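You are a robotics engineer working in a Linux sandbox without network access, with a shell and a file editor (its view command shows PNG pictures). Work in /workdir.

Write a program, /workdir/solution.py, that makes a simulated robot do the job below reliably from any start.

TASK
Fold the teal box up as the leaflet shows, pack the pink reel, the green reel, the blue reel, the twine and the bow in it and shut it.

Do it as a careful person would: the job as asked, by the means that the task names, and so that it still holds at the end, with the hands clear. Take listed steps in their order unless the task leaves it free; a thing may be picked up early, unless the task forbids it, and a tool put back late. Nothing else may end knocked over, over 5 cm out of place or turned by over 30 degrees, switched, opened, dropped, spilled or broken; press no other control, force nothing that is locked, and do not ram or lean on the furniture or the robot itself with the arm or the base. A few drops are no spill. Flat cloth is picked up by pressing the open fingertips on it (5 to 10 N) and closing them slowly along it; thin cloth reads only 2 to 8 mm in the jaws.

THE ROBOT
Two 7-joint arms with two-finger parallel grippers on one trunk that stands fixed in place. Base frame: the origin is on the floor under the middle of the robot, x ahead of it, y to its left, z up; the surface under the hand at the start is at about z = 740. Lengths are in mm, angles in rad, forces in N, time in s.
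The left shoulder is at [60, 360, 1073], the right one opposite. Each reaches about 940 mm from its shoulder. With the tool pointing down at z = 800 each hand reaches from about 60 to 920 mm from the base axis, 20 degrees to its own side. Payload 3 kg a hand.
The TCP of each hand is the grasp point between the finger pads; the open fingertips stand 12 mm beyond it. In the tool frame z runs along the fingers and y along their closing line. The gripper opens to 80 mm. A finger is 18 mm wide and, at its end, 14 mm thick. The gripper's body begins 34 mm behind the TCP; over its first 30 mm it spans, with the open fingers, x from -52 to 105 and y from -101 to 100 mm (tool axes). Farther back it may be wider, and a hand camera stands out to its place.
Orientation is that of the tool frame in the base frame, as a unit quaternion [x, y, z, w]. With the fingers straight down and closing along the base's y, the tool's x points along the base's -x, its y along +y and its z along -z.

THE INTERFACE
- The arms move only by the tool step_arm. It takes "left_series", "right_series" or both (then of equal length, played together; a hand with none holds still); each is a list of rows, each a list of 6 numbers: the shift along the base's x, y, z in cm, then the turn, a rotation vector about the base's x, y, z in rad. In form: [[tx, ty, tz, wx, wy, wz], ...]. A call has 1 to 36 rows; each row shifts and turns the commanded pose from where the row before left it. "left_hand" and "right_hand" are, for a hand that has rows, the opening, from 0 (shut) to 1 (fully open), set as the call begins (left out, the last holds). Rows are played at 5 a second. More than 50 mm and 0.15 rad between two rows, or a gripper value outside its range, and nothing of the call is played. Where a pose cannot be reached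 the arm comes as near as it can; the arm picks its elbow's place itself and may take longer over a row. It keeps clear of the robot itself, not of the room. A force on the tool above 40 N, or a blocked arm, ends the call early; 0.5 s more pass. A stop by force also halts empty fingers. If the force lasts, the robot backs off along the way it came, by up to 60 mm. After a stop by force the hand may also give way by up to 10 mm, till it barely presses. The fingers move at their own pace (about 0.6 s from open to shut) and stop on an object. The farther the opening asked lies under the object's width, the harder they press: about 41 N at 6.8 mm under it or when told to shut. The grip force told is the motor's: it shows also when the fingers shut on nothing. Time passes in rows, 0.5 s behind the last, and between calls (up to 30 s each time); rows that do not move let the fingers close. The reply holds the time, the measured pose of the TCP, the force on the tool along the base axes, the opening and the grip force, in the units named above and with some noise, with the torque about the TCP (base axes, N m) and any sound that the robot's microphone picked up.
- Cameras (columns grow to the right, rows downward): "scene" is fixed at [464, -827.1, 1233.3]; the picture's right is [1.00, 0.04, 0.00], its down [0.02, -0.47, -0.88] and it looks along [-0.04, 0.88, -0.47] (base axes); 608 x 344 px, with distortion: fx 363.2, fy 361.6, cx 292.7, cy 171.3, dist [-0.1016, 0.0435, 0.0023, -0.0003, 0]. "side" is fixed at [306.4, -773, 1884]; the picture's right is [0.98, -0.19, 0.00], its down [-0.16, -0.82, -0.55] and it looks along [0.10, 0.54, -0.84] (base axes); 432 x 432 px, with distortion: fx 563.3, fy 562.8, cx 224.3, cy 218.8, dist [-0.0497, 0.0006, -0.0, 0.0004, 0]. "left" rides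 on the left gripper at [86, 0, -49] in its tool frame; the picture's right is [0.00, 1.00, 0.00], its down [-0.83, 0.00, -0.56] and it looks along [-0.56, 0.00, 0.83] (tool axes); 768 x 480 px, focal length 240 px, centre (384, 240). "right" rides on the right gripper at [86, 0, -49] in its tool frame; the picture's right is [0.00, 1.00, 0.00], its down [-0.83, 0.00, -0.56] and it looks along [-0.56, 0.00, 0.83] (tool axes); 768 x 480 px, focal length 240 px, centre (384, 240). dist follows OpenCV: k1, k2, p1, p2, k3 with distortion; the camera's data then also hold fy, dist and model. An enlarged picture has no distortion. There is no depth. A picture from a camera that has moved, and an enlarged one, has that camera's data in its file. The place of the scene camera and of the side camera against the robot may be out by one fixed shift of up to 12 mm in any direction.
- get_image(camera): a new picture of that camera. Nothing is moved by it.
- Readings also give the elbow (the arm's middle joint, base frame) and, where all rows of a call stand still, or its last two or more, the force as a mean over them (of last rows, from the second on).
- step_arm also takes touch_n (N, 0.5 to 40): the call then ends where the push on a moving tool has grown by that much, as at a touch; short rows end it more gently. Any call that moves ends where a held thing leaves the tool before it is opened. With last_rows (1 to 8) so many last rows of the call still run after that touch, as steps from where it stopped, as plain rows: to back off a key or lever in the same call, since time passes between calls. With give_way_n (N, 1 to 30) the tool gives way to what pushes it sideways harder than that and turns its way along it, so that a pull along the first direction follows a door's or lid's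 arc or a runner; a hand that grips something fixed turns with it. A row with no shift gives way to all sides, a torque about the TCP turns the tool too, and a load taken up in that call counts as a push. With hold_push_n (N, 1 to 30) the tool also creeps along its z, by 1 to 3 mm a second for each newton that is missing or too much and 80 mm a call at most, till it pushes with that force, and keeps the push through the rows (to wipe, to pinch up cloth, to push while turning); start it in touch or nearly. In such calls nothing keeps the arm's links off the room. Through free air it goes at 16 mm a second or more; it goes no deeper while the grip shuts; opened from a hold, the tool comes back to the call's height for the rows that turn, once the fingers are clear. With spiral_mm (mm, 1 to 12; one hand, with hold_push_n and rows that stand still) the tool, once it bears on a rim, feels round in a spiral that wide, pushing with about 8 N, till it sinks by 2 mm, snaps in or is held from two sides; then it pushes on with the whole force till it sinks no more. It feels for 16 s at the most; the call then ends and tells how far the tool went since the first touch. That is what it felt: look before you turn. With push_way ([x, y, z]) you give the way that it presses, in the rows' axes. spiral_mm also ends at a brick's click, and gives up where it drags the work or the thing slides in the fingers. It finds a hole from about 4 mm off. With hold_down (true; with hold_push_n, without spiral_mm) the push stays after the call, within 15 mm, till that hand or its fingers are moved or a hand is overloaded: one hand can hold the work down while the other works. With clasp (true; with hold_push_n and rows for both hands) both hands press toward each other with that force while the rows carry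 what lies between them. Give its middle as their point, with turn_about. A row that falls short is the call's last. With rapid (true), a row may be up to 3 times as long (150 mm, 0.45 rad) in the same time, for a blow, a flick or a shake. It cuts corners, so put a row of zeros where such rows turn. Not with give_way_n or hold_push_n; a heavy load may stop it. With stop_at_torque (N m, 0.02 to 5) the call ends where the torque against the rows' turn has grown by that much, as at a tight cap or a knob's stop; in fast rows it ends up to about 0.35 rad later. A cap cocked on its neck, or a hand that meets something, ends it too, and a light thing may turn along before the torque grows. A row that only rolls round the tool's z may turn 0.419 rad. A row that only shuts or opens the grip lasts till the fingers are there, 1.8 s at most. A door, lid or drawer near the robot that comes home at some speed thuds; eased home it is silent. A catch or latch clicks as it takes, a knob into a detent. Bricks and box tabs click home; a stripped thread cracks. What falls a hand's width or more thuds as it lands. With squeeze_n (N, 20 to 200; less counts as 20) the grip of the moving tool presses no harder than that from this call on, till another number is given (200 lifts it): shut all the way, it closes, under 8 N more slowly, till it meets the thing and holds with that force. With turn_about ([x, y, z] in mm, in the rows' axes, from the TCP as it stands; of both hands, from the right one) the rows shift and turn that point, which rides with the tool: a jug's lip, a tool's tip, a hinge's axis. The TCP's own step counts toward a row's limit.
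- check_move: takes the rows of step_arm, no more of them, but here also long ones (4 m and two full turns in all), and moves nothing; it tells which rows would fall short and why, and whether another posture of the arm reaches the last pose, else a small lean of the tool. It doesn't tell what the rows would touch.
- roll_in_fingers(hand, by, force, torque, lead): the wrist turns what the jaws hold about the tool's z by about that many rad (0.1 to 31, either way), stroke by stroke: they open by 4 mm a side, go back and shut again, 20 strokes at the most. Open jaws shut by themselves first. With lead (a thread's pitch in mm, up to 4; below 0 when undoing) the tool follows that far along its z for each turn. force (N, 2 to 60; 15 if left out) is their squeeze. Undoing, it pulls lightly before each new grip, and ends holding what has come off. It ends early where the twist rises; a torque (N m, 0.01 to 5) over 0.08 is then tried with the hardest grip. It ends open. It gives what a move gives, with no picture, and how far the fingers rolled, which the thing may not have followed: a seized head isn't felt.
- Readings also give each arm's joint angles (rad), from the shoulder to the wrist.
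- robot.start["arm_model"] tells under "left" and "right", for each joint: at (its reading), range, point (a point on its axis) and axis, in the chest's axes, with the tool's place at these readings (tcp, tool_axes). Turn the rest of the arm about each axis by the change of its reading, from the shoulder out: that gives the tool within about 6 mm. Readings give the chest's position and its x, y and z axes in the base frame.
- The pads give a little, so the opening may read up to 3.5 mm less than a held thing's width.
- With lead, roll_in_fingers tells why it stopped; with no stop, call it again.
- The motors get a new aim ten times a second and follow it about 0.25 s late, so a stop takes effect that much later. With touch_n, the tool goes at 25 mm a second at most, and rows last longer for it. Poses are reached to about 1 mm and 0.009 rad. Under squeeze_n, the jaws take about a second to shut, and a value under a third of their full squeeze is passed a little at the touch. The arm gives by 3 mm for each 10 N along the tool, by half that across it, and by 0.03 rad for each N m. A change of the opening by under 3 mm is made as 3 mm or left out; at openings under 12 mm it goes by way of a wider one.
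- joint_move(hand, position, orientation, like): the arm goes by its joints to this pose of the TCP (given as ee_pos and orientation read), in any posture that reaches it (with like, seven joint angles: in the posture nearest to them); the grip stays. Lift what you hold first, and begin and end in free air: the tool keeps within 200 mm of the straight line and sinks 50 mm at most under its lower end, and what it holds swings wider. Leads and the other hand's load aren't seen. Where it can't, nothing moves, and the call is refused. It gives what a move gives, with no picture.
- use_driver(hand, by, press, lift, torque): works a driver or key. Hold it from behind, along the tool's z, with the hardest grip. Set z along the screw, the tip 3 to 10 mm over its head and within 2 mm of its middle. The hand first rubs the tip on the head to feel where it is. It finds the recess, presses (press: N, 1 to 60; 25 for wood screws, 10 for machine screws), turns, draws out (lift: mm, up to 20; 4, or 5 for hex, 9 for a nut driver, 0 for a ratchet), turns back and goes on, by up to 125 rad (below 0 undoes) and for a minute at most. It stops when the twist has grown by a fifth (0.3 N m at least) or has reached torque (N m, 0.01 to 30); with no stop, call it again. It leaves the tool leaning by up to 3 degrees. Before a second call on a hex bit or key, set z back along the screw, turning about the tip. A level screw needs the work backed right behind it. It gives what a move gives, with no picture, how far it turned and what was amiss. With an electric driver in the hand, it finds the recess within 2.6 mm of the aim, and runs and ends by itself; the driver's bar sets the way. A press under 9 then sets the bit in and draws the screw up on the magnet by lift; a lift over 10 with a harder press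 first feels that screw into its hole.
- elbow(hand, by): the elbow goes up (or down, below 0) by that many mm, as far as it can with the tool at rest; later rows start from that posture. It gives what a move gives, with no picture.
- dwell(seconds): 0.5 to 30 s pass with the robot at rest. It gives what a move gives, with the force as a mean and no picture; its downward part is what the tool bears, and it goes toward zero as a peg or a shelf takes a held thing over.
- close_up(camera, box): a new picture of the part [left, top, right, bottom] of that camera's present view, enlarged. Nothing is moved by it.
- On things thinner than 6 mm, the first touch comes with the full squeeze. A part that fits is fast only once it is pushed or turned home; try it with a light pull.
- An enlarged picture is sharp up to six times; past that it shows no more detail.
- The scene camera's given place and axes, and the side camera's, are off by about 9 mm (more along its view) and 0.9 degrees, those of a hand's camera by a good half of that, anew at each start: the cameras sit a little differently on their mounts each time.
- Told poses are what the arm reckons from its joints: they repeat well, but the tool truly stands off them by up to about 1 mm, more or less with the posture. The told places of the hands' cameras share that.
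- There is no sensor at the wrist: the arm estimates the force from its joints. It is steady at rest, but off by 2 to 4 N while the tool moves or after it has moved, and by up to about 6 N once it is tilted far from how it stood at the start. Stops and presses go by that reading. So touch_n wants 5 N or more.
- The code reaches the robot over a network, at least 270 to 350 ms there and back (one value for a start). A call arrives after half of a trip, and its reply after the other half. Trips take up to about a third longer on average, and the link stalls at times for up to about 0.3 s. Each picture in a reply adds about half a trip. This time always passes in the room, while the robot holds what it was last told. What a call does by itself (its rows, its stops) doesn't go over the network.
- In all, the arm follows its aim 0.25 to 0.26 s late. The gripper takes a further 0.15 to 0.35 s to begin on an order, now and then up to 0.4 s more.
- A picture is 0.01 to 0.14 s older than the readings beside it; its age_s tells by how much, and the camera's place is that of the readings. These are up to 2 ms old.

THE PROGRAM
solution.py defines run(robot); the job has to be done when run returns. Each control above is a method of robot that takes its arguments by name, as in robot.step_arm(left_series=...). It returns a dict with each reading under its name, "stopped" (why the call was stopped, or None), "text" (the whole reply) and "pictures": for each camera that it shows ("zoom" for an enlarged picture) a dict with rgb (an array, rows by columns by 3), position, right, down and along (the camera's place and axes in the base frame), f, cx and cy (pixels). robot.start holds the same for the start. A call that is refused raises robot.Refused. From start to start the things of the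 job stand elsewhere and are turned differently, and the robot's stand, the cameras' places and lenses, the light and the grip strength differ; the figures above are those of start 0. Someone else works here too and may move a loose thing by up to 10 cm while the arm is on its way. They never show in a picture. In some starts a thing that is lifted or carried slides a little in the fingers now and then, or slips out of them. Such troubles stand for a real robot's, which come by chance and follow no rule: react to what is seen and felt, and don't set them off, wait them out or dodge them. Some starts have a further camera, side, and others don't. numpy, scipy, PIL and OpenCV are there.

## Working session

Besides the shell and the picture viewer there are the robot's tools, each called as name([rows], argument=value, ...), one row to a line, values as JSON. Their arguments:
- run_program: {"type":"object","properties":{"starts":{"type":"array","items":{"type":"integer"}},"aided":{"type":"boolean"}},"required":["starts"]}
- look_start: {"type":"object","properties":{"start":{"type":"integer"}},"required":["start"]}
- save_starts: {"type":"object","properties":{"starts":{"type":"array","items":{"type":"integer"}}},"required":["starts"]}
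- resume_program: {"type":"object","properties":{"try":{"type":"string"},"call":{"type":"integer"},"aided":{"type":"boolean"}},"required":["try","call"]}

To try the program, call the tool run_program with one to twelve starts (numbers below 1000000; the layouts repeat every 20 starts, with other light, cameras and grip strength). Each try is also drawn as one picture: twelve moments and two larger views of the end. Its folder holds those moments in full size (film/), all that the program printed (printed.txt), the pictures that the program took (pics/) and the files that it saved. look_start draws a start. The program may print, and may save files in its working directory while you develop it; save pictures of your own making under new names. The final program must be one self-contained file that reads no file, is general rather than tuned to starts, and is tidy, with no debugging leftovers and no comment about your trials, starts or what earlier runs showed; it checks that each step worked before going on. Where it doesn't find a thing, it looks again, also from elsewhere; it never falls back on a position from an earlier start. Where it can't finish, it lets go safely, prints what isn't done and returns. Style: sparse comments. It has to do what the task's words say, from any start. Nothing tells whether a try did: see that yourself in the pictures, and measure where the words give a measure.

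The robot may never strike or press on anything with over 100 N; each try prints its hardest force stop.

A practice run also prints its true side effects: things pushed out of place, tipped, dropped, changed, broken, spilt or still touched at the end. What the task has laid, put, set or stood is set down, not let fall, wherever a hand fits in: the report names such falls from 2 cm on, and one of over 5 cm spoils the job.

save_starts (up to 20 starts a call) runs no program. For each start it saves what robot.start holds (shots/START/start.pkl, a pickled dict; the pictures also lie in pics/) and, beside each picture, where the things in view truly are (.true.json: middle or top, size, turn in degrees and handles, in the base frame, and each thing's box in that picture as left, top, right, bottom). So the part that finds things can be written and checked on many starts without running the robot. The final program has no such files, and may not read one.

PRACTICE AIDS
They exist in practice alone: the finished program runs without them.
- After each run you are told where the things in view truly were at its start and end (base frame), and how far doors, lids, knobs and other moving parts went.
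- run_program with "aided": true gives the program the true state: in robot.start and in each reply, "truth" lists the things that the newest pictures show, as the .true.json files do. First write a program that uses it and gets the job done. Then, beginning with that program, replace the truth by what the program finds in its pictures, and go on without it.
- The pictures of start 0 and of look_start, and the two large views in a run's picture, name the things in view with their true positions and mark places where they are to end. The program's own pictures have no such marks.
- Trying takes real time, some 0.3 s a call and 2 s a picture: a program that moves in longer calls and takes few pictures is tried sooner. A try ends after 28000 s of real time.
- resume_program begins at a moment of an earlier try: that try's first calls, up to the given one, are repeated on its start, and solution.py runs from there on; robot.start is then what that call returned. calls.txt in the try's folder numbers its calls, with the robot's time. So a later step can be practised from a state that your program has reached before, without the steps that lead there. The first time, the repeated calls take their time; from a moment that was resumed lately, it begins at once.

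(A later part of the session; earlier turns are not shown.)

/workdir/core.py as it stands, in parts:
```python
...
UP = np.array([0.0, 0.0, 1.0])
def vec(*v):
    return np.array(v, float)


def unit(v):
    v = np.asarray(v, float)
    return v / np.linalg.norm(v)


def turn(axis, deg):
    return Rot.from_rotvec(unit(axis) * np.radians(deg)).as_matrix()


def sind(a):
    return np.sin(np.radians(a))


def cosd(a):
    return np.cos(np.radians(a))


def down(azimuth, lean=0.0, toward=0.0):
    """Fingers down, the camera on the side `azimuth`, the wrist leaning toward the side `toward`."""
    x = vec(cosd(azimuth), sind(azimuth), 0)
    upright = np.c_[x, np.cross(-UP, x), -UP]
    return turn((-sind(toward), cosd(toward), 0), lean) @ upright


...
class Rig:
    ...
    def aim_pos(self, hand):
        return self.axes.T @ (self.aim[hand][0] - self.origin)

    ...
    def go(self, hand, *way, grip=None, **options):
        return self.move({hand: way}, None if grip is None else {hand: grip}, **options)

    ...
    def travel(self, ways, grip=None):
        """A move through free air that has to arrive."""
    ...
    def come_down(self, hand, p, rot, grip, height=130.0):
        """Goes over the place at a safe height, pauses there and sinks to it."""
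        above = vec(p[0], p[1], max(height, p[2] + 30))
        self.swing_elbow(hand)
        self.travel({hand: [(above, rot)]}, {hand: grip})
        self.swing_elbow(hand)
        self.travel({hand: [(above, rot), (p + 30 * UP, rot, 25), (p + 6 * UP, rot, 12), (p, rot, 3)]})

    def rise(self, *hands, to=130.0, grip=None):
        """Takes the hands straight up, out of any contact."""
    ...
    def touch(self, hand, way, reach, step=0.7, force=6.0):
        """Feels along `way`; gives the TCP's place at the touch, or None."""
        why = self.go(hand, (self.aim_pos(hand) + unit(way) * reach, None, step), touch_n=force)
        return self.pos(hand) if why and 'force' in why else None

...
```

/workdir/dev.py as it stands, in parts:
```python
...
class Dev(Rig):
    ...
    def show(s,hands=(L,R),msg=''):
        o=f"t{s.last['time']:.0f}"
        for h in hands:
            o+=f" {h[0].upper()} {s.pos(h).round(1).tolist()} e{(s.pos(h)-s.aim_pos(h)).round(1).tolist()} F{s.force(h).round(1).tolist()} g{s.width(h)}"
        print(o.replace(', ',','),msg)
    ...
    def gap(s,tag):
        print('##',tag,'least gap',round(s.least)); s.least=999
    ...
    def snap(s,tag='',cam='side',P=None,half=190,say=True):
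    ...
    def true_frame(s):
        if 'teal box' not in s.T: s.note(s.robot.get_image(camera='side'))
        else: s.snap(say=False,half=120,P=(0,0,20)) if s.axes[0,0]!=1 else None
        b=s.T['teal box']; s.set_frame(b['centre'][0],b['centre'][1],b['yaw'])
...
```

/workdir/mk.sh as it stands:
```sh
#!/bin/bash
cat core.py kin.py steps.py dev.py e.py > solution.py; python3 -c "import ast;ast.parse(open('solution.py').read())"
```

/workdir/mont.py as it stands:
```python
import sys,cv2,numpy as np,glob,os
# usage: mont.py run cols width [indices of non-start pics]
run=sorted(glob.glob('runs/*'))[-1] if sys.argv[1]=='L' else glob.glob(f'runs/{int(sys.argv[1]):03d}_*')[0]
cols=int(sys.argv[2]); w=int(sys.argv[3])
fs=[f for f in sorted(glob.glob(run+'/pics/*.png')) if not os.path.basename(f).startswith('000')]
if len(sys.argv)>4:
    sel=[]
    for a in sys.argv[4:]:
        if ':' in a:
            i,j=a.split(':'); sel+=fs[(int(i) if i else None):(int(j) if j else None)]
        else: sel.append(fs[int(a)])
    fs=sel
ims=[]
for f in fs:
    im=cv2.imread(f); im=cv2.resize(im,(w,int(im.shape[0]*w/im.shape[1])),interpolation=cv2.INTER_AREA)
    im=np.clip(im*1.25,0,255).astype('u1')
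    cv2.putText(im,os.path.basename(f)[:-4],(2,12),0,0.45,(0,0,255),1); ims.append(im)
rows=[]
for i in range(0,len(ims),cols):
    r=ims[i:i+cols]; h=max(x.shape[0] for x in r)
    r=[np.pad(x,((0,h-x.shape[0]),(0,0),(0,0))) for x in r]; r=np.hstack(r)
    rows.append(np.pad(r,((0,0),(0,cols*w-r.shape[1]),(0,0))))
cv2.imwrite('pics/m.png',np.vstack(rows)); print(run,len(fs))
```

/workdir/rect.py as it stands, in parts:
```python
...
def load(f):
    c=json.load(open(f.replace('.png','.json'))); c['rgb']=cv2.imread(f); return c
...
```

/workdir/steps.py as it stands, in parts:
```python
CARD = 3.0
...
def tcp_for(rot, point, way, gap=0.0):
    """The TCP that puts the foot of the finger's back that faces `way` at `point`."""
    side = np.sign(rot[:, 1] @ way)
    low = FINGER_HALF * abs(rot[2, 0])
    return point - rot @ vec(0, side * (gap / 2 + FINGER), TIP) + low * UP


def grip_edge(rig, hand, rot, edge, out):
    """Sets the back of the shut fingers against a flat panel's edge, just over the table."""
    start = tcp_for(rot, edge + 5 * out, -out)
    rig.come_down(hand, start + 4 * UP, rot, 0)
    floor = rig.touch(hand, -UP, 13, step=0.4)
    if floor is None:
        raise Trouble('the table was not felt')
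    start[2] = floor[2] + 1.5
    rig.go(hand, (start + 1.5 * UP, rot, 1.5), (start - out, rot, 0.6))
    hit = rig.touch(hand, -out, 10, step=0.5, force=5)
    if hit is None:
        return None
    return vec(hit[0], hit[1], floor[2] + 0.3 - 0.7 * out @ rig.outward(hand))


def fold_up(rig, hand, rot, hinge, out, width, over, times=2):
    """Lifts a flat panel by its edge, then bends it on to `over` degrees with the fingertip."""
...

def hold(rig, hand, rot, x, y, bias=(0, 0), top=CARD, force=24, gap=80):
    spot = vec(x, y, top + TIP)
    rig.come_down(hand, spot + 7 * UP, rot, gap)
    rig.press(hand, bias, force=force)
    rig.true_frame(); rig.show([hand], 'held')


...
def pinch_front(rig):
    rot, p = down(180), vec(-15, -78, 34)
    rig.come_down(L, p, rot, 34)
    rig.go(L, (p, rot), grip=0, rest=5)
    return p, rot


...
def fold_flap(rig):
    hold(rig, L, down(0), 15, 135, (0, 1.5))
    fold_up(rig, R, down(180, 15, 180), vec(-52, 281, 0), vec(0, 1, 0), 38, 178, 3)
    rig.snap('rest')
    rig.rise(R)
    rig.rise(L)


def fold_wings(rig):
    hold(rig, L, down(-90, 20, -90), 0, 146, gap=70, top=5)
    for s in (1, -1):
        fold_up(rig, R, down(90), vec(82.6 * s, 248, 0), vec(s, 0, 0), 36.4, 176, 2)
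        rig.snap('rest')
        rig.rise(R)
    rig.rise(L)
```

resume_program(try="runs/042_start2", call=144, aided=true)

```text
start 2: the program ran to its end; ended at 454 s after 38 calls; force stops 0; side effects: none; picture: runs/047_start2/film.png
truly, at the start (base frame, mm): teal box middle [528.0, -179.0, 741.0], turned 178.0 degrees; pink reel middle [709.0, 117.0, 757.0], turned 62.0 degrees; teal box inside top [528.0, -181.0, 743.0], turned 178.0 degrees; green reel middle [635.0, 66.0, 757.0], turned 62.0 degrees; blue reel middle [635.0, 157.0, 757.0], turned 62.0 degrees; twine middle [561.0, 106.0, 757.0], turned 62.0 degrees; bow middle [561.0, 196.0, 757.0], turned 62.0 degrees; teal box back wall middle [524.0, -284.0, 741.0], turned to -0.0 degrees (shut 90.0, open 0.0); teal box left back ear middle [634.0, -288.0, 741.0], turned to 0.0 degrees (shut 90.0, open 0.0); teal box left side middle [638.0, -183.0, 741.0], turned to 0.0 degrees (shut 90.0, open 0.0); yellow t-shirt middle [601.0, 409.0, 770.0], its own corners (two of the hem, then the upper outer ends) [[571.0, 397.0, 751.0], [596.0, 392.0, 741.0], [661.0, 324.0, 741.0], [578.0, 510.0, 742.0]], the middle of its top edge [647.0, 427.0, 742.0], 22% lying open; teal box lid middle [521.0, -384.0, 741.0], turned to 0.0 degrees (shut 90.0, open 0.0); gift wrap work board middle [617.0, 121.0, 744.0], turned 62.0 degrees; teal box left lid wing middle [621.0, -391.0, 741.0], turned to 0.0 degrees (shut 90.0, open 0.0); teal box right back ear middle [415.0, -279.0, 741.0], turned to 0.0 degrees (shut 90.0, open 0.0); teal box right side middle [418.0, -175.0, 741.0], turned to 0.0 degrees (shut 90.0, open 0.0)
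truly, at the end (base frame, mm): teal box middle [509.0, -109.0, 742.0], turned -180.0 degrees; pink reel middle [709.0, 117.0, 757.0], turned 62.0 degrees; teal box inside top [509.0, -111.0, 743.0], turned -180.0 degrees; green reel middle [635.0, 66.0, 757.0], turned 62.0 degrees; blue reel middle [635.0, 157.0, 757.0], turned 62.0 degrees; twine middle [561.0, 106.0, 757.0], turned 62.0 degrees; bow middle [561.0, 196.0, 757.0], turned 62.0 degrees; teal box wall top middle [509.0, -30.0, 789.0], turned to 81.7 degrees (shut 90.0, open 0.0); teal box inner wall middle [509.0, -34.0, 766.0], turned to 97.4 degrees (shut 90.0, open 0.0); teal box front wall middle [509.0, -27.0, 765.0], turned to 89.4 degrees (shut 90.0, open 0.0); teal box right front ear middle [451.0, -31.0, 766.0], turned to 89.6 degrees (shut 90.0, open 0.0); teal box left back ear middle [570.0, -185.0, 766.0], turned to 95.2 degrees (shut 90.0, open 0.0); teal box left front ear middle [567.0, -30.0, 766.0], turned to 89.6 degrees (shut 90.0, open 0.0); teal box back wall middle [510.0, -214.0, 742.0], turned to -0.1 degrees (shut 90.0, open 0.0); teal box right side middle [422.0, -109.0, 765.0], turned to 88.8 degrees (shut 90.0, open 0.0); teal box left side middle [596.0, -109.0, 765.0], turned to 88.8 degrees (shut 90.0, open 0.0)
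truly, parts that move: teal box back wall turns from 90 (shut) to 0 (open) degrees: -0 at the start, -0.2 to -0 on the way, -0.1 at the end; teal box left back ear turns from 90 (shut) to 0 (open) degrees: 0 at the start, -33.2 to 172 on the way, 95.2 at the end; teal box left side turns from 90 (shut) to 0 (open) degrees: 0 at the start, 0 to 88.8 on the way, 88.8 at the end; teal box lid turns from 90 (shut) to 0 (open) degrees: 0 at the start, 0 to 0.1 on the way, 0 at the end; teal box left lid wing turns from 90 (shut) to 0 (open) degrees: 0 at the start, 0 to 0.1 on the way, 0.1 at the end; teal box right back ear turns from 90 (shut) to 0 (open) degrees: 0 at the start, -35.3 to 169.2 on the way, 93.3 at the end; teal box right side turns from 90 (shut) to 0 (open) degrees: 0 at the start, 0 to 88.8 on the way, 88.8 at the end; teal box wall top turns from 90 (shut) to 0 (open) degrees: 79.8 at the start, 79.7 to 81.7 on the way, 81.7 at the end
   start BOX(0,0,2 yaw178 tilt0) fw=90 iw=99 lbe=-33 lfe=90 ls=89 rbe=-35 rs=89 wt=80
## slide least gap 168
t392 L [1.2,-79.7,62.7] e[-1.9,1.5,-0.3] F[0.4,-0.0,23.0] g79.9 held
t411 R [64.5,41.3,42.5] e[-0.4,-0.0,0.5] F[-0.6,2.0,-0.7] g0.0 
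   ear max BOX(1,-1,2 yaw-180 tilt0) fw=90 iw=98 lfe=90 ls=89 rbe=169 rs=89 wt=82
   rest BOX(1,-1,2 yaw-180 tilt0) fw=90 iw=98 lfe=90 ls=89 rbe=93 rs=89 wt=82
t439 R [-65.4,42.7,42.5] e[-0.5,1.4,0.5] F[2.0,1.6,2.2] g0.0 
   ear max BOX(1,-1,1 yaw-180 tilt0) fw=90 iw=97 lbe=172 lfe=90 ls=89 rbe=93 rs=89 wt=82
   rest BOX(1,-1,2 yaw-180 tilt0) fw=90 iw=97 lbe=95 lfe=90 ls=89 rbe=93 rs=89 wt=82
## ears least gap 64
TROUBLE the arms would run into each other ['    self.travel({hand: [(above, rot)]}, {hand: grip})', '  File "solution.py", line 146, in travel', '  File "solution.py", line 113, in move']
```

```bash
cd /workdir && tail -5 runs/047_start2/calls.txt | cut -c1-150; python3 - <<'E'
s=open('steps.py').read()
s=s.replace('''def hold(rig, hand, rot, x, y, bias=(0, 0), top=CARD, force=24, gap=80):
''','''def stand_by(rig, hand, y):
    """Takes the idle hand to its own side of the work."""
    p = rig.aim_pos(hand)
    if (p[1] - y) * (1 if hand == R else -1) < 0:
        rig.travel({hand: [(vec(0, y, max(p[2], 140)), down(90 if hand == R else -90))]})


def hold(rig, hand, rot, x, y, bias=(0, 0), top=CARD, force=24, gap=80):
    stand_by(rig, *((R, y + 230) if hand == L else (L, y - 230)))
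''')
open('steps.py','w').write(s)
E
cat > e.py <<'E'
def main(g):
    g.true_frame()
    g.focus=(0,220,20)
    fold_flap(g); g.gap('flap')
    fold_wings(g); g.gap('wings')
    g.snap('end',P=(0,120,20),half=260)
E
./mk.sh
```

```text
178 448.0 s step_arm
179 449.0 s step_arm
180 451.3 s step_arm
181 451.6 s close_up
182 454.1 s step_arm
```

resume_program(try="runs/047_start2", call=182, aided=true)

```text
start 2: the program ran to its end; ended at 615 s after 57 calls; force stops 0; side effects: none; picture: runs/048_start2/film.png
truly, at the start (base frame, mm): teal box middle [528.0, -179.0, 741.0], turned 178.0 degrees; pink reel middle [709.0, 117.0, 757.0], turned 62.0 degrees; teal box inside top [528.0, -181.0, 743.0], turned 178.0 degrees; green reel middle [635.0, 66.0, 757.0], turned 62.0 degrees; blue reel middle [635.0, 157.0, 757.0], turned 62.0 degrees; twine middle [561.0, 106.0, 757.0], turned 62.0 degrees; bow middle [561.0, 196.0, 757.0], turned 62.0 degrees; teal box back wall middle [524.0, -284.0, 741.0], turned to -0.0 degrees (shut 90.0, open 0.0); teal box left back ear middle [634.0, -288.0, 741.0], turned to 0.0 degrees (shut 90.0, open 0.0); teal box left side middle [638.0, -183.0, 741.0], turned to 0.0 degrees (shut 90.0, open 0.0); yellow t-shirt middle [601.0, 409.0, 770.0], its own corners (two of the hem, then the upper outer ends) [[571.0, 397.0, 751.0], [596.0, 392.0, 741.0], [661.0, 324.0, 741.0], [578.0, 510.0, 742.0]], the middle of its top edge [647.0, 427.0, 742.0], 22% lying open; teal box lid middle [521.0, -384.0, 741.0], turned to 0.0 degrees (shut 90.0, open 0.0); gift wrap work board middle [617.0, 121.0, 744.0], turned 62.0 degrees; teal box left lid wing middle [621.0, -391.0, 741.0], turned to 0.0 degrees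 (shut 90.0, open 0.0); teal box right back ear middle [415.0, -279.0, 741.0], turned to 0.0 degrees (shut 90.0, open 0.0); teal box right side middle [418.0, -175.0, 741.0], turned to 0.0 degrees (shut 90.0, open 0.0)
truly, at the end (base frame, mm): teal box middle [505.0, -107.0, 741.0], turned -179.0 degrees; pink reel middle [709.0, 117.0, 757.0], turned 62.0 degrees; teal box inside top [505.0, -109.0, 743.0], turned -179.0 degrees; green reel middle [635.0, 66.0, 757.0], turned 62.0 degrees; blue reel middle [635.0, 157.0, 757.0], turned 62.0 degrees; twine middle [561.0, 106.0, 757.0], turned 62.0 degrees; bow middle [561.0, 196.0, 757.0], turned 62.0 degrees; teal box back wall middle [508.0, -212.0, 741.0], turned to -0.0 degrees (shut 90.0, open 0.0); teal box lid middle [510.0, -312.0, 741.0], turned to 0.0 degrees (shut 90.0, open 0.0); teal box left back ear middle [568.0, -182.0, 766.0], turned to 95.1 degrees (shut 90.0, open 0.0); teal box right back ear middle [447.0, -185.0, 766.0], turned to 93.2 degrees (shut 90.0, open 0.0); teal box left lid wing middle [610.0, -313.0, 742.0], turned to 0.1 degrees (shut 90.0, open 0.0); teal box right lid wing middle [429.0, -317.0, 760.0], turned to 94.7 degrees (shut 90.0, open 0.0); teal box lid flap middle [511.0, -386.0, 760.0], turned to 98.9 degrees (shut 90.0, open 0.0); teal box left side middle [592.0, -105.0, 765.0], turned to 88.8 degrees (shut 90.0, open 0.0); teal box right side middle [418.0, -109.0, 765.0], turned to 88.8 degrees (shut 90.0, open 0.0)
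truly, parts that move: teal box back wall turns from 90 (shut) to 0 (open) degrees: -0 at the start, -0.3 to -0 on the way, -0 at the end; teal box left back ear turns from 90 (shut) to 0 (open) degrees: 0 at the start, -33.2 to 172 on the way, 95.1 at the end; teal box left side turns from 90 (shut) to 0 (open) degrees: 0 at the start, 0 to 88.8 on the way, 88.8 at the end; teal box lid turns from 90 (shut) to 0 (open) degrees: 0 at the start, 0 to 0.1 on the way, 0 at the end; teal box left lid wing turns from 90 (shut) to 0 (open) degrees: 0 at the start, 0 to 0.1 on the way, 0.1 at the end; teal box right back ear turns from 90 (shut) to 0 (open) degrees: 0 at the start, -35.3 to 169.2 on the way, 93.2 at the end; teal box right side turns from 90 (shut) to 0 (open) degrees: 0 at the start, 0 to 88.8 on the way, 88.8 at the end; teal box wall top turns from 90 (shut) to 0 (open) degrees: 79.8 at the start, 79.7 to 81.7 on the way, 81.7 at the end
t471 L [15.0,135.1,14.9] e[-2.7,2.0,-0.3] F[5.3,-6.7,25.3] g79.9 held
t493 R [-54.5,332.8,14.2] e[0.2,3.6,-0.2] F[2.0,9.0,1.4] g0.0 pushed [-54.7 333.2  14.4]
t498 R [-55.2,316.4,44.9] e[-0.5,2.6,1.4] F[1.6,7.3,2.8] g0.0 lifted
t507 R [-54.8,264.4,19.5] e[-0.1,0.2,4.0] F[6.8,4.8,15.1] g0.0 
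   max BOX(0,0,1 yaw-179 tilt0) lbe=95 ls=89 fl=172 rbe=93 rs=89
   rest BOX(0,0,1 yaw-179 tilt0) lbe=95 ls=89 fl=99 rbe=93 rs=89
## flap least gap 8
t545 L [-2.5,147.1,17.1] e[-1.3,1.9,-0.4] F[3.8,-6.1,24.6] g70.0 held
t564 R [130.9,248.9,13.3] e[1.8,0.6,-0.2] F[7.1,1.7,0.8] g0.0 pushed [133.1 248.3  13.5]
t570 R [116.7,249.2,40.9] e[2.4,0.9,-0.5] F[7.4,2.0,1.7] g0.0 lifted
t578 R [65.3,248.2,18.1] e[-2.0,-0.1,2.5] F[-3.1,-0.5,6.6] g0.0 
   max BOX(-1,0,2 yaw-178 tilt0) lbe=95 ls=89 fl=99 rbe=93 rw=172 rs=89
   rest BOX(-1,0,2 yaw-178 tilt0) lbe=95 ls=89 fl=99 rbe=93 rw=95 rs=89
   rest BOX(0,0,2 yaw-179 tilt0) lbe=95 ls=89 fl=99 rbe=93 rw=95 rs=89
## wings least gap 38
   end BOX(3,-2,1 yaw-179 tilt0) lbe=95 ls=89 fl=99 rbe=93 rw=95 rs=89
```

```bash
cd /workdir
tail -14 runs/048_start2/calls.txt | cut -c1-60 | tr '\n' ';'; python3 - <<'E'
s=open('steps.py').read()
s=s.replace("start = tcp_for(rot, edge + 5 * out, -out)","start = tcp_for(rot, edge + 7 * out, -out)").replace("rig.touch(hand, -out, 10, step=0.5, force=5)","rig.touch(hand, -out, 14, step=0.5, force=5)")
s+='''

def lid_corner(total):
    """The lid's front crease and the way along the lid, when back wall and lid have turned by `total`."""
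    wall = min(total, 90)
    along = vec(0, cosd(total), sind(total))
    return vec(0, 81.5, 1.5) + 47.4 * vec(0, cosd(wall), sind(wall)) + 153.5 * along, along


def lid_push(total, depth=0.0):
    """The pose of the right hand, whose fingers push the lid from behind."""
    rot = down(90, 15, 90)
    corner, along = lid_corner(total)
    outside = vec(0, along[2], -along[1])
    corner = corner + CARD / 2 * outside
    if total <= 75:
        return corner + rot @ vec(9 - depth, 0, 4), rot
    return corner - 12 * along + (4 - depth) * outside + rot @ vec(5, 0, -8), rot


def raise_back(rig):
    stand_by(rig, R, 280)
    p, rot = pinch_front(rig)
    rig.go(L, (p, rot), rest=8, hold_push_n=15, hold_down=True, push_way=[0, 0, -1])
    rig.true_frame()
    hinge, grip, rot = vec(0, 81.5, 1.5), vec(0, 277, 28), down(180, 9, -90)
    rig.come_down(R, grip, rot, 36)
    rig.go(R, (grip, rot), grip=0, rest=5)
    rig.show()
    arc = [(hinge + turn((1, 0, 0), a) @ (grip - hinge), turn((1, 0, 0), a) @ rot, 8) for a in range(2, 41, 2)]
    rig.go(R, *arc, rest=1)
    rig.show(); rig.snap('pinch top')
    rig.go(R, *arc[:7:-1])
    rig.go(R, arc[8], grip=36, rest=4)
    rig.go(R, (arc[8][0] - 45 * arc[8][1][:, 2], None, 10))
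    rig.snap('rest')
    rig.rise(R, to=180)
    start, rot = lid_push(16, -14)
    rig.come_down(R, start, rot, 80, height=180)
    rig.go(R, *[(*lid_push(a, 3), 6) for a in range(16, 60, 4)], rest=1)
    rig.show(); rig.snap('56')
    rig.go(R, *[(*lid_push(a, 2), 8) for a in range(60, 103, 4)], rest=1)
    rig.show(); rig.snap('100')
    rig.go(R, *[(*lid_push(a), 12) for a in range(96, 47, -4)], (*lid_push(48, -25), 12))
    rig.snap('rest')
    rig.rise(R, to=230)
    rig.go(L, (p, down(180)), grip=34, rest=4)
    rig.rise(L)


def shut_lid(rig):
    hold(rig, L, down(-90, 30, -90), 0, -78, top=53)
    start, rot = lid_push(46, -25)
    rig.come_down(R, start, rot, 80, height=230)
    rig.go(R, *[(*lid_push(a, 2), 8) for a in range(46, 131, 4)], rest=1)
    rig.show(); rig.snap('130')
    rig.go(L, (rig.aim_pos(L) + 20 * UP, None, 8), (vec(0, -200, 120), None))
    rig.snap('left off')
    for a, b in ((134, 159), (160, 167), (168, 175), (176, 181)):
        rig.go(R, *[(*lid_push(t), 4) for t in range(a, b, 2)], rest=1)
        rig.show([R]); rig.snap(str(b))
    rig.go(R, (*lid_push(180, 8), 2), rest=2)
    rig.show([R]); rig.snap('pressed')
    rig.go(R, *[(*lid_push(t), 3) for t in range(180, 169, -2)], rest=4)
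    rig.show([R]); rig.snap('eased')
'''
open('steps.py','w').write(s)
E
cat > e.py <<'E'
def main(g):
    g.true_frame()
    g.focus=(0,220,20)
    g.rise(R,L)
    hold(g, L, down(-90, 20, -90), 0, 146, gap=70, top=5)
    fold_up(g, R, down(90), vec(-82.6, 248, 0), vec(-1, 0, 0), 36.4, 176, 2)
    g.snap('rest'); g.rise(R); g.rise(L); g.gap('wing'); g.true_frame()
    g.focus=(0,100,60)
    raise_back(g); g.gap('raise'); g.true_frame()
    g.focus=(0,0,50)
    shut_lid(g); g.gap('shut')
E
./mk.sh
```

```text
226 587.0 s step_arm;227 588.2 s step_arm;228 588.6 s close_up;229 591.8 s step_arm;230 593.5 s joint_move;231 595.9 s step_arm;232 598.8 s step_arm;233 601.7 s step_arm;234 603.9 s step_arm;235 608.8 s step_arm;236 609.1 s close_up;237 611.8 s step_arm;238 614.2 s step_arm;239 614.5 s close_up;
```

resume_program(try="runs/048_start2", call=239, aided=true)

```text
start 2: the program ran to its end; ended at 806 s after 76 calls; force stops 0; side effects: none; picture: runs/049_start2/film.png
truly, at the start (base frame, mm): teal box middle [528.0, -179.0, 741.0], turned 178.0 degrees; pink reel middle [709.0, 117.0, 757.0], turned 62.0 degrees; teal box inside top [528.0, -181.0, 743.0], turned 178.0 degrees; green reel middle [635.0, 66.0, 757.0], turned 62.0 degrees; blue reel middle [635.0, 157.0, 757.0], turned 62.0 degrees; twine middle [561.0, 106.0, 757.0], turned 62.0 degrees; bow middle [561.0, 196.0, 757.0], turned 62.0 degrees; teal box back wall middle [524.0, -284.0, 741.0], turned to -0.0 degrees (shut 90.0, open 0.0); teal box left back ear middle [634.0, -288.0, 741.0], turned to 0.0 degrees (shut 90.0, open 0.0); teal box left side middle [638.0, -183.0, 741.0], turned to 0.0 degrees (shut 90.0, open 0.0); yellow t-shirt middle [601.0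, 409.0, 770.0], its own corners (two of the hem, then the upper outer ends) [[571.0, 397.0, 751.0], [596.0, 392.0, 741.0], [661.0, 324.0, 741.0], [578.0, 510.0, 742.0]], the middle of its top edge [647.0, 427.0, 742.0], 22% lying open; teal box lid middle [521.0, -384.0, 741.0], turned to 0.0 degrees (shut 90.0, open 0.0); gift wrap work board middle [617.0, 121.0, 744.0], turned 62.0 degrees; teal box left lid wing middle [621.0, -391.0, 741.0], turned to 0.0 degrees (shut 90.0, open 0.0); teal box right back ear middle [415.0, -279.0, 741.0], turned to 0.0 degrees (shut 90.0, open 0.0); teal box right side middle [418.0, -175.0, 741.0], turned to 0.0 degrees (shut 90.0, open 0.0)
truly, at the end (base frame, mm): teal box middle [505.0, -106.0, 741.0], turned -179.0 degrees; pink reel middle [709.0, 117.0, 757.0], turned 62.0 degrees; teal box inside top [505.0, -107.0, 743.0], turned -179.0 degrees; green reel middle [635.0, 66.0, 757.0], turned 62.0 degrees; blue reel middle [635.0, 157.0, 757.0], turned 62.0 degrees; twine middle [561.0, 106.0, 757.0], turned 62.0 degrees; bow middle [561.0, 196.0, 757.0], turned 62.0 degrees; teal box wall top middle [504.0, -27.0, 789.0], turned to 82.9 degrees (shut 90.0, open 0.0); teal box inner wall middle [504.0, -31.0, 766.0], turned to 96.2 degrees (shut 90.0, open 0.0); teal box front wall middle [503.0, -24.0, 765.0], turned to 89.4 degrees (shut 90.0, open 0.0); teal box left front ear middle [561.0, -26.0, 766.0], turned to 89.6 degrees (shut 90.0, open 0.0); teal box right front ear middle [446.0, -29.0, 766.0], turned to 89.6 degrees (shut 90.0, open 0.0); teal box left side middle [592.0, -104.0, 765.0], turned to 88.9 degrees (shut 90.0, open 0.0); teal box right side middle [418.0, -108.0, 765.0], turned to 88.9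 degrees (shut 90.0, open 0.0); teal box left back ear middle [567.0, -180.0, 765.0], turned to 95.0 degrees (shut 90.0, open 0.0); teal box right back ear middle [446.0, -184.0, 765.0], turned to 93.1 degrees (shut 90.0, open 0.0)
truly, parts that move: teal box back wall turns from 90 (shut) to 0 (open) degrees: -0 at the start, -0.1 to -0 on the way, -0 at the end; teal box left back ear turns from 90 (shut) to 0 (open) degrees: 0 at the start, 0 to 95.2 on the way, 95 at the end; teal box left side turns from 90 (shut) to 0 (open) degrees: 0 at the start, 0 to 88.9 on the way, 88.9 at the end; teal box lid turns from 90 (shut) to 0 (open) degrees: 0 at the start, -2.5 to 14.5 on the way, -2.5 at the end; teal box left lid wing turns from 90 (shut) to 0 (open) degrees: 0 at the start, 0 to 172 on the way, 96.3 at the end; teal box right back ear turns from 90 (shut) to 0 (open) degrees: 0 at the start, 0 to 93.3 on the way, 93.1 at the end; teal box right side turns from 90 (shut) to 0 (open) degrees: 0 at the start, 0 to 88.9 on the way, 88.9 at the end; teal box wall top turns from 90 (shut) to 0 (open) degrees: 81.7 at the start, 81.7 to 82.9 on the way, 82.9 at the end
4,2.0,11.5] g0.0 
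   max BOX(0,0,2 yaw-179 tilt0) lbe=95 lw=172 ls=89 fl=99 rbe=93 rw=95 rs=89
   rest BOX(0,0,2 yaw-179 tilt0) lbe=95 lw=96 ls=89 fl=99 rbe=93 rw=95 rs=89
## wing least gap 39
t700 L [-14.7,-77.8,34.2] e[-0.7,0.3,0.2] F[2.3,-2.5,14.0] g9.5 R [-1.0,277.8,27.8] e[-1.0,0.8,-0.2] F[-0.4,0.5,2.9] g2.7 
t706 L [-15.0,-77.5,34.0] e[-1.0,0.6,0.0] F[2.4,-0.4,13.1] g9.5 R [-0.3,215.2,146.9] e[-0.3,1.0,-0.6] F[1.8,2.9,0.6] g2.7 
   pinch top BOX(0,1,2 yaw-179 tilt0) fw=90 iw=98 lfe=90 lw=96 ls=89 lid=14 fl=96 rfe=90 wt=82
   rest BOX(0,1,1 yaw-179 tilt0) fw=90 iw=98 lfe=90 ls=89 lid=-2 fl=98 rfe=90 rs=89 wt=82
t731 L [-15.2,-77.2,33.7] e[-1.2,0.8,-0.3] F[2.6,-1.3,14.8] g9.5 R [-0.9,198.8,161.3] e[-0.9,-1.0,-0.5] F[0.5,1.1,0.5] g79.9 
   56 BOX(-1,1,1 yaw-179 tilt0) fw=90 iw=98 lfe=90 ls=89 lid=-2 fl=99 rfe=90 rs=89 wt=82
t737 L [-15.3,-77.2,33.6] e[-1.3,0.8,-0.4] F[2.4,-1.3,14.8] g9.5 R [-1.4,66.2,194.2] e[-1.4,-1.0,-1.1] F[0.9,1.3,2.2] g79.9 
   100 BOX(-1,1,1 yaw-179 tilt0) fw=90 iw=98 lbe=95 lfe=90 ls=89 rbe=93 rfe=90 rs=89 wt=82
   rest BOX(-1,1,1 yaw-179 tilt0) fw=90 iw=98 lfe=90 ls=89 lid=-2 fl=99 rfe=90 rs=89 wt=82
## raise least gap 20
t764 L [-1.3,-76.9,65.2] e[-1.9,1.6,-0.4] F[-0.8,0.0,23.9] g79.6 held
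t779 L [-1.1,-77.4,65.2] e[-1.6,1.1,-0.4] F[-0.3,0.0,24.0] g79.6 R [-0.5,0.1,165.8] e[-0.5,-0.0,-0.2] F[-0.9,0.8,1.7] g79.9 
   130 BOX(0,0,2 yaw-179 tilt0) fw=89 iw=96 lbe=95 lfe=90 ls=89 rbe=93 rfe=90 rs=89 wt=83
   left off BOX(2,-1,1 yaw-179 tilt0) fw=89 iw=96 lbe=95 lfe=90 ls=89 rfe=90 rs=89 wt=83
t789 R [-0.8,-40.4,113.2] e[-0.8,0.3,-0.2] F[-0.1,0.5,0.2] g79.9 
   159 BOX(2,-1,1 yaw-179 tilt0) fw=89 iw=96 lbe=95 lfe=90 ls=89 rfe=90 rs=89 wt=83
t792 R [-1.4,-47.7,94.4] e[-1.4,-0.1,-0.5] F[0.7,-0.3,1.8] g79.9 
   167 BOX(2,-1,1 yaw-179 tilt0) fw=89 iw=96 lbe=95 lfe=90 ls=89 rbe=93 rfe=90 rs=89 wt=83
t795 R [-1.1,-51.4,75.0] e[-1.1,0.4,-0.6] F[0.4,-0.0,2.0] g79.9 
   175 BOX(2,-1,1 yaw-179 tilt0) fw=89 iw=96 lbe=95 lfe=90 ls=89 rbe=93 rfe=90 rs=89 wt=83
t798 R [-1.1,-53.1,60.6] e[-1.1,0.0,-0.2] F[0.3,0.7,2.1] g79.9 
   181 BOX(2,-1,1 yaw-179 tilt0) fw=89 iw=96 lbe=95 lfe=90 ls=89 rbe=93 rfe=90 rs=89 wt=83
t800 R [-1.3,-52.7,51.7] e[-1.3,0.4,-1.1] F[0.7,0.2,1.7] g79.9 
   pressed BOX(2,-1,1 yaw-179 tilt0) fw=89 iw=96 lbe=95 lfe=90 ls=89 rbe=93 rfe=90 rs=89 wt=83
t805 R [-0.7,-50.4,85.2] e[-0.7,-0.4,-0.1] F[-0.2,-0.7,1.0] g79.9 
   eased BOX(2,-1,1 yaw-179 tilt0) fw=89 iw=96 lbe=95 lfe=90 ls=89 rbe=93 rfe=90 rs=89 wt=83
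## shut least gap 50
```

```bash
cd /workdir && ls runs/049_start2/pics | grep png | tr '\n' ' '; python3 mont.py L 4 360 4:13; grep -n -E "step_arm|close_up|joint" runs/049_start2/calls.txt | sed -n '262,285p' | cut -d: -f2 | tr '\n' ';'
```

```text
293_zoom.png 301_side.png 302_zoom.png 313_zoom.png 316_zoom.png 319_zoom.png 326_zoom.png 331_zoom.png 335_zoom.png 341_zoom.png 343_zoom.png 345_zoom.png 349_zoom.png 354_zoom.png 360_zoom.png 362_zoom.png 364_zoom.png 366_zoom.png 368_zoom.png 370_zoom.png 372_zoom.png 374_zoom.png runs/049_start2 9
269 691.5 s close_up;270 695.3 s step_arm;271 698.0 s step_arm;272 700.4 s step_arm;273 705.5 s step_arm;274 705.9 s close_up;275 709.3 s step_arm;276 711.6 s step_arm;277 713.4 s step_arm;278 713.8 s close_up;279 716.2 s step_arm;280 720.0 s step_arm;281 723.1 s step_arm;282 730.8 s step_arm;283 731.1 s close_up;284 736.7 s step_arm;285 737.1 s close_up;286 743.3 s step_arm;287 743.7 s close_up;288 746.3 s step_arm;289 748.6 s step_arm;290 750.8 s step_arm;291 751.2 s close_up;292 755.0 s step_arm;
```

View /workdir/pics/m.png

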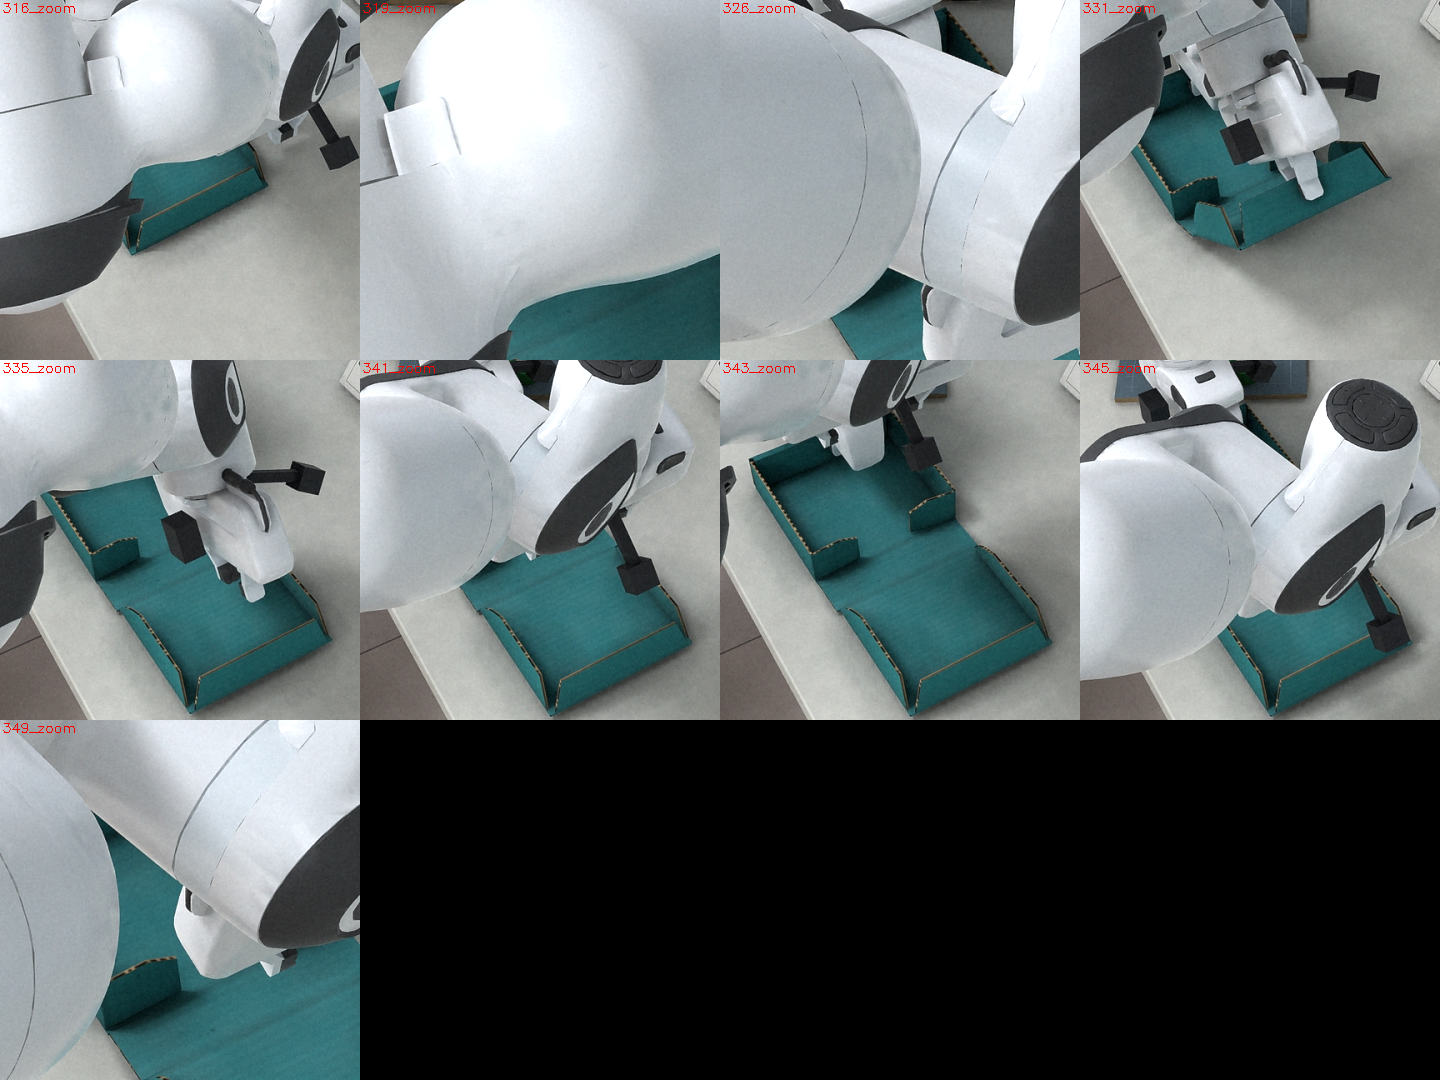

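```bash
cd /workdir && ls runs/049_start2/pics | grep 331; ls runs/049_start2/film | tr '\n' ' '; python3 - <<'E'
import json,glob
for f in glob.glob('runs/049_start2/pics/331*true*'):
    for t in json.load(open(f))['things']: print({k:t[k] for k in t if k in('name','centre','now','tilt','size')})
E
python3 -c "
import cv2
im=cv2.imread('/workdir/runs/049_start2/pics/331_zoom.png'); print(im.shape); cv2.imwrite('/workdir/pics/m.png',cv2.resize(im,(800,800)))"
```

```text
331_zoom.json
331_zoom.png
00_452s.png 01_477s.png 02_504s.png 03_531s.png 04_559s.png 05_589s.png 06_620s.png 07_653s.png 08_688s.png 09_731s.png 10_776s.png 11_806s.png (432, 432, 3)
```

View /workdir/pics/m.png

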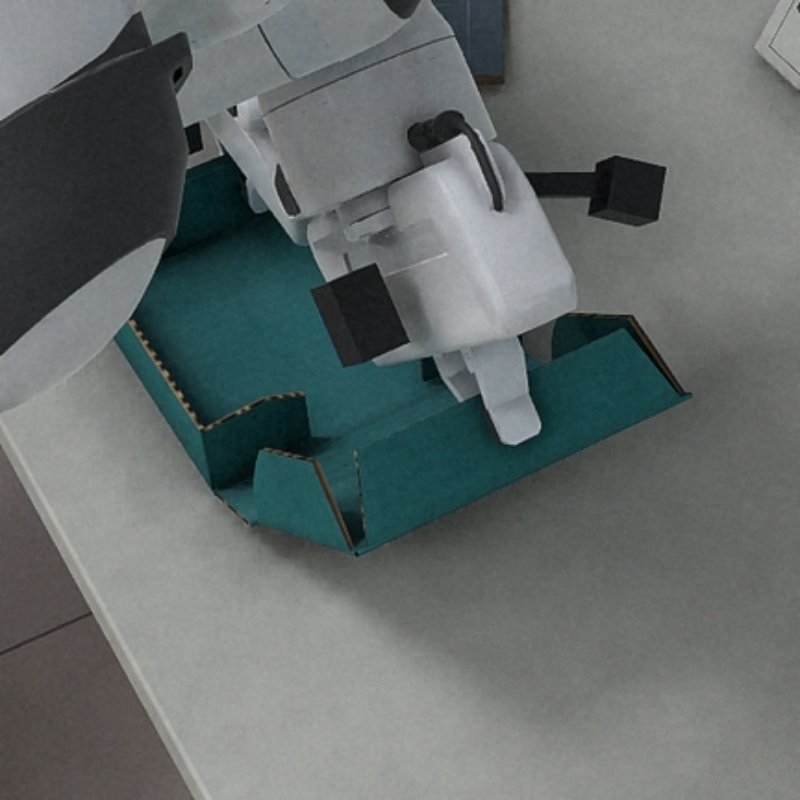

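```bash
cd /workdir
python3 - <<'E'
s=open('steps.py').read()
a=s.index("    hinge, grip, rot = vec(0, 81.5, 1.5), vec(0, 277, 28)"); b=s.index("    rig.rise(R, to=230)")
s=s[:a]+'''    hinge, rot = vec(0, 81.5, 1.5), down(90, 15, 90)
    to_tcp = rot @ vec(5, 0, -8)
    rig.come_down(R, vec(0, 294, 8) + to_tcp, rot, 80)
    hit = rig.touch(R, (0, -1, 0), 16, step=0.7, force=5)
    rig.show()
    spoke = hit - to_tcp - hinge

    def at(a, depth):
        return hinge + turn((1, 0, 0), a) @ (spoke - depth * unit(spoke)) + to_tcp, rot

    rig.go(R, (*at(0, 2), 1), rest=2)
    for a, b in ((2, 21), (24, 61), (64, 105)):
        rig.go(R, *[(*at(t, 2 + 0.06 * t), 6) for t in range(a, b, 3)], rest=1)
        rig.show([R]); rig.snap(str(b), cam='scene', half=260)
    rig.go(R, *[(*at(t, 6), 10) for t in range(100, 59, -4)], (*at(58, -20), 4))
    rig.snap('rest', cam='scene', half=260)
'''+s[b:]
s=s.replace("start, rot = lid_push(46, -25)","start, rot = lid_push(26, -15)").replace("range(46, 131, 4)","range(26, 131, 4)")
s=s.replace("rig.snap('130')","rig.snap('130', cam='scene')").replace("rig.snap('left off')","rig.snap('left off', cam='scene')").replace("rig.show([R]); rig.snap(str(b))\n    rig.go(R, (*lid_push(180, 8)","rig.show([R]); rig.snap(str(b), cam='scene')\n    rig.go(R, (*lid_push(180, 8)").replace("rig.snap('pressed')","rig.snap('pressed', cam='scene')").replace("rig.snap('eased')","rig.snap('eased', cam='scene')")
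open('steps.py','w').write(s)
E
cat > e.py <<'E'
def main(g):
    g.true_frame()
    g.focus=(0,100,80)
    raise_back(g); g.gap('raise'); g.true_frame()
    g.focus=(0,0,50)
    shut_lid(g); g.gap('shut')
E
./mk.sh; sed -n '255,270p' runs/049_start2/calls.txt | tr '\n' ';'
```

```text
255 658.6 s step_arm;256 662.0 s step_arm;257 662.4 s close_up;258 670.6 s step_arm;259 671.9 s step_arm;260 672.2 s close_up;261 674.6 s step_arm;262 677.1 s step_arm;263 677.4 s close_up;264 679.4 s step_arm;265 683.1 s step_arm;266 685.8 s step_arm;267 688.4 s step_arm;268 691.1 s step_arm;269 691.5 s close_up;270 695.3 s step_arm;
```

resume_program(try="runs/049_start2", call=263, aided=true)

```text
start 2: the program ran to its end; ended at 795 s after 49 calls; force stops 0; side effects: none; picture: runs/050_start2/film.png
truly, at the start (base frame, mm): teal box middle [528.0, -179.0, 741.0], turned 178.0 degrees; pink reel middle [709.0, 117.0, 757.0], turned 62.0 degrees; teal box inside top [528.0, -181.0, 743.0], turned 178.0 degrees; green reel middle [635.0, 66.0, 757.0], turned 62.0 degrees; blue reel middle [635.0, 157.0, 757.0], turned 62.0 degrees; twine middle [561.0, 106.0, 757.0], turned 62.0 degrees; bow middle [561.0, 196.0, 757.0], turned 62.0 degrees; teal box back wall middle [524.0, -284.0, 741.0], turned to -0.0 degrees (shut 90.0, open 0.0); teal box left back ear middle [634.0, -288.0, 741.0], turned to 0.0 degrees (shut 90.0, open 0.0); teal box left side middle [638.0, -183.0, 741.0], turned to 0.0 degrees (shut 90.0, open 0.0); yellow t-shirt middle [601.0, 409.0, 770.0], its own corners (two of the hem, then the upper outer ends) [[571.0, 397.0, 751.0], [596.0, 392.0, 741.0], [661.0, 324.0, 741.0], [578.0, 510.0, 742.0]], the middle of its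 top edge [647.0, 427.0, 742.0], 22% lying open; teal box lid middle [521.0, -384.0, 741.0], turned to 0.0 degrees (shut 90.0, open 0.0); gift wrap work board middle [617.0, 121.0, 744.0], turned 62.0 degrees; teal box left lid wing middle [621.0, -391.0, 741.0], turned to 0.0 degrees (shut 90.0, open 0.0); teal box right back ear middle [415.0, -279.0, 741.0], turned to 0.0 degrees (shut 90.0, open 0.0); teal box right side middle [418.0, -175.0, 741.0], turned to 0.0 degrees (shut 90.0, open 0.0)
truly, at the end (base frame, mm): teal box middle [505.0, -106.0, 742.0], turned -179.0 degrees; pink reel middle [709.0, 117.0, 757.0], turned 62.0 degrees; teal box inside top [505.0, -107.0, 743.0], turned -179.0 degrees; green reel middle [635.0, 66.0, 757.0], turned 62.0 degrees; blue reel middle [635.0, 157.0, 757.0], turned 62.0 degrees; twine middle [561.0, 106.0, 757.0], turned 62.0 degrees; bow middle [561.0, 196.0, 757.0], turned 62.0 degrees; teal box wall top middle [504.0, -27.0, 789.0], turned to 82.1 degrees (shut 90.0, open 0.0); teal box inner wall middle [504.0, -31.0, 766.0], turned to 96.9 degrees (shut 90.0, open 0.0); teal box front wall middle [504.0, -24.0, 765.0], turned to 89.4 degrees (shut 90.0, open 0.0); teal box left front ear middle [562.0, -26.0, 766.0], turned to 89.6 degrees (shut 90.0, open 0.0); teal box right front ear middle [446.0, -28.0, 766.0], turned to 89.6 degrees (shut 90.0, open 0.0); teal box left side middle [592.0, -104.0, 765.0], turned to 88.8 degrees (shut 90.0, open 0.0); teal box right side middle [418.0, -107.0, 765.0], turned to 88.8 degrees (shut 90.0, open 0.0); teal box left back ear middle [568.0, -180.0, 766.0], turned to 95.0 degrees (shut 90.0, open 0.0); teal box right back ear middle [446.0, -184.0, 766.0], turned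 to 93.1 degrees (shut 90.0, open 0.0)
truly, parts that move: teal box back wall turns from 90 (shut) to 0 (open) degrees: -0 at the start, -0.4 to -0 on the way, -0.1 at the end; teal box left back ear turns from 90 (shut) to 0 (open) degrees: 0 at the start, 0 to 95.1 on the way, 95 at the end; teal box left side turns from 90 (shut) to 0 (open) degrees: 0 at the start, 0 to 88.8 on the way, 88.8 at the end; teal box lid turns from 90 (shut) to 0 (open) degrees: 0 at the start, 0 to 0.1 on the way, 0 at the end; teal box left lid wing turns from 90 (shut) to 0 (open) degrees: 0 at the start, 0 to 172 on the way, 96.3 at the end; teal box right back ear turns from 90 (shut) to 0 (open) degrees: 0 at the start, 0 to 93.2 on the way, 93.1 at the end; teal box right side turns from 90 (shut) to 0 (open) degrees: 0 at the start, 0 to 88.8 on the way, 88.8 at the end; teal box right lid wing turns from 90 (shut) to 0 (open) degrees: 94.7 at the start, 94.6 to 94.7 on the way, 94.6 at the end
t701 L [-14.8,-78.0,34.6] e[-0.8,0.1,0.6] F[0.9,-3.8,15.4] g9.5 R [-0.2,293.8,15.4] e[0.0,0.0,0.0] F[-0.3,0.2,0.4] g79.6 
t706 R [-0.3,275.9,82.9] e[-0.1,0.0,-1.1] F[0.1,0.9,-0.5] g79.6 
   21 BOX(0,1,2 yaw-179 tilt0) fw=90 iw=98 lbe=95 lw=96 ls=89 fl=99 rfe=90 rw=95 rs=89 wt=82
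t714 R [0.5,181.7,183.4] e[0.6,-0.3,-1.2] F[-0.3,1.7,0.0] g79.6 
   61 BOX(0,1,2 yaw-179 tilt0) fw=90 iw=98 lbe=95 lfe=90 ls=89 rbe=93 rfe=90 rs=89 wt=82
t721 R [0.6,36.9,197.4] e[0.8,-0.1,-1.1] F[-0.2,0.5,1.9] g79.6 
   105 BOX(0,1,2 yaw-179 tilt0) fw=90 iw=98 lbe=95 lfe=90 ls=89 rbe=93 rfe=90 rs=89 wt=82
   rest BOX(0,1,2 yaw-179 tilt0) fw=90 iw=98 lbe=95 lfe=90 ls=89 rbe=93 rfe=90 rs=89 wt=82
## raise least gap 16
t749 L [0.2,-77.3,65.0] e[-1.9,1.4,-0.4] F[0.2,-1.1,23.6] g79.6 held
t768 L [0.4,-77.5,65.0] e[-1.6,1.2,-0.4] F[0.9,-2.4,23.3] g79.6 R [0.8,-0.1,166.2] e[0.8,-0.2,0.2] F[-0.2,0.5,1.0] g79.6 
   130 BOX(1,-1,2 yaw-179 tilt0) fw=89 iw=97 lbe=95 lfe=90 ls=89 rbe=93 rfe=90 rs=89 wt=82
   left off BOX(2,-1,2 yaw-179 tilt0) fw=89 iw=97 lbe=95 lfe=90 ls=89 rfe=90 rs=89 wt=82
t778 R [-0.7,-40.8,113.1] e[-0.7,-0.1,-0.3] F[0.2,0.3,1.5] g79.6 
   159 BOX(2,-1,2 yaw-179 tilt0) fw=89 iw=97 lbe=95 lfe=90 ls=89 rfe=90 rs=89 wt=82
t781 R [-0.6,-47.5,94.3] e[-0.6,0.1,-0.6] F[0.1,0.1,1.2] g79.6 
   167 BOX(2,-1,2 yaw-179 tilt0) fw=89 iw=97 lbe=95 lfe=90 ls=89 rbe=93 rfe=90 rs=89 wt=82
t784 R [-0.9,-52.3,75.7] e[-0.9,-0.5,0.1] F[-0.3,0.4,0.9] g79.6 
   175 BOX(2,-1,2 yaw-179 tilt0) fw=89 iw=97 lbe=95 lfe=90 ls=89 rbe=93 rfe=90 rs=89 wt=82
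t787 R [-0.4,-53.1,60.6] e[-0.4,-0.0,-0.2] F[-0.2,0.7,0.5] g79.6 
   181 BOX(2,-1,2 yaw-179 tilt0) fw=89 iw=97 lbe=95 lfe=90 ls=89 rbe=93 rfe=90 rs=89 wt=82
t790 R [-0.9,-53.4,52.3] e[-0.9,-0.3,-0.5] F[-0.9,0.5,1.3] g79.6 
   pressed BOX(2,-1,2 yaw-179 tilt0) fw=89 iw=97 lbe=95 lfe=90 ls=89 rbe=93 rfe=90 rs=89 wt=82
t794 R [-0.5,-50.3,85.4] e[-0.5,-0.3,0.1] F[0.1,0.3,-0.4] g79.6 
   eased BOX(2,-1,2 yaw-179 tilt0) fw=89 iw=97 lbe=95 lfe=90 ls=89 rbe=93 rfe=90 rs=89 wt=82
## shut least gap 50
```

```bash
cd /workdir && sed -n '268,276p' runs/050_start2/calls.txt | tr '\n' ';'; grep -n "stop" runs/050_start2/printed.txt | head -5; python3 mont.py L 3 480 2:5
```

```text
268 691.3 s step_arm;269 691.6 s get_image;270 692.2 s close_up;271 694.0 s step_arm;272 696.9 s step_arm;273 700.9 s step_arm;274 702.5 s step_arm;275 706.4 s step_arm;276 706.8 s get_image;runs/050_start2 3
```

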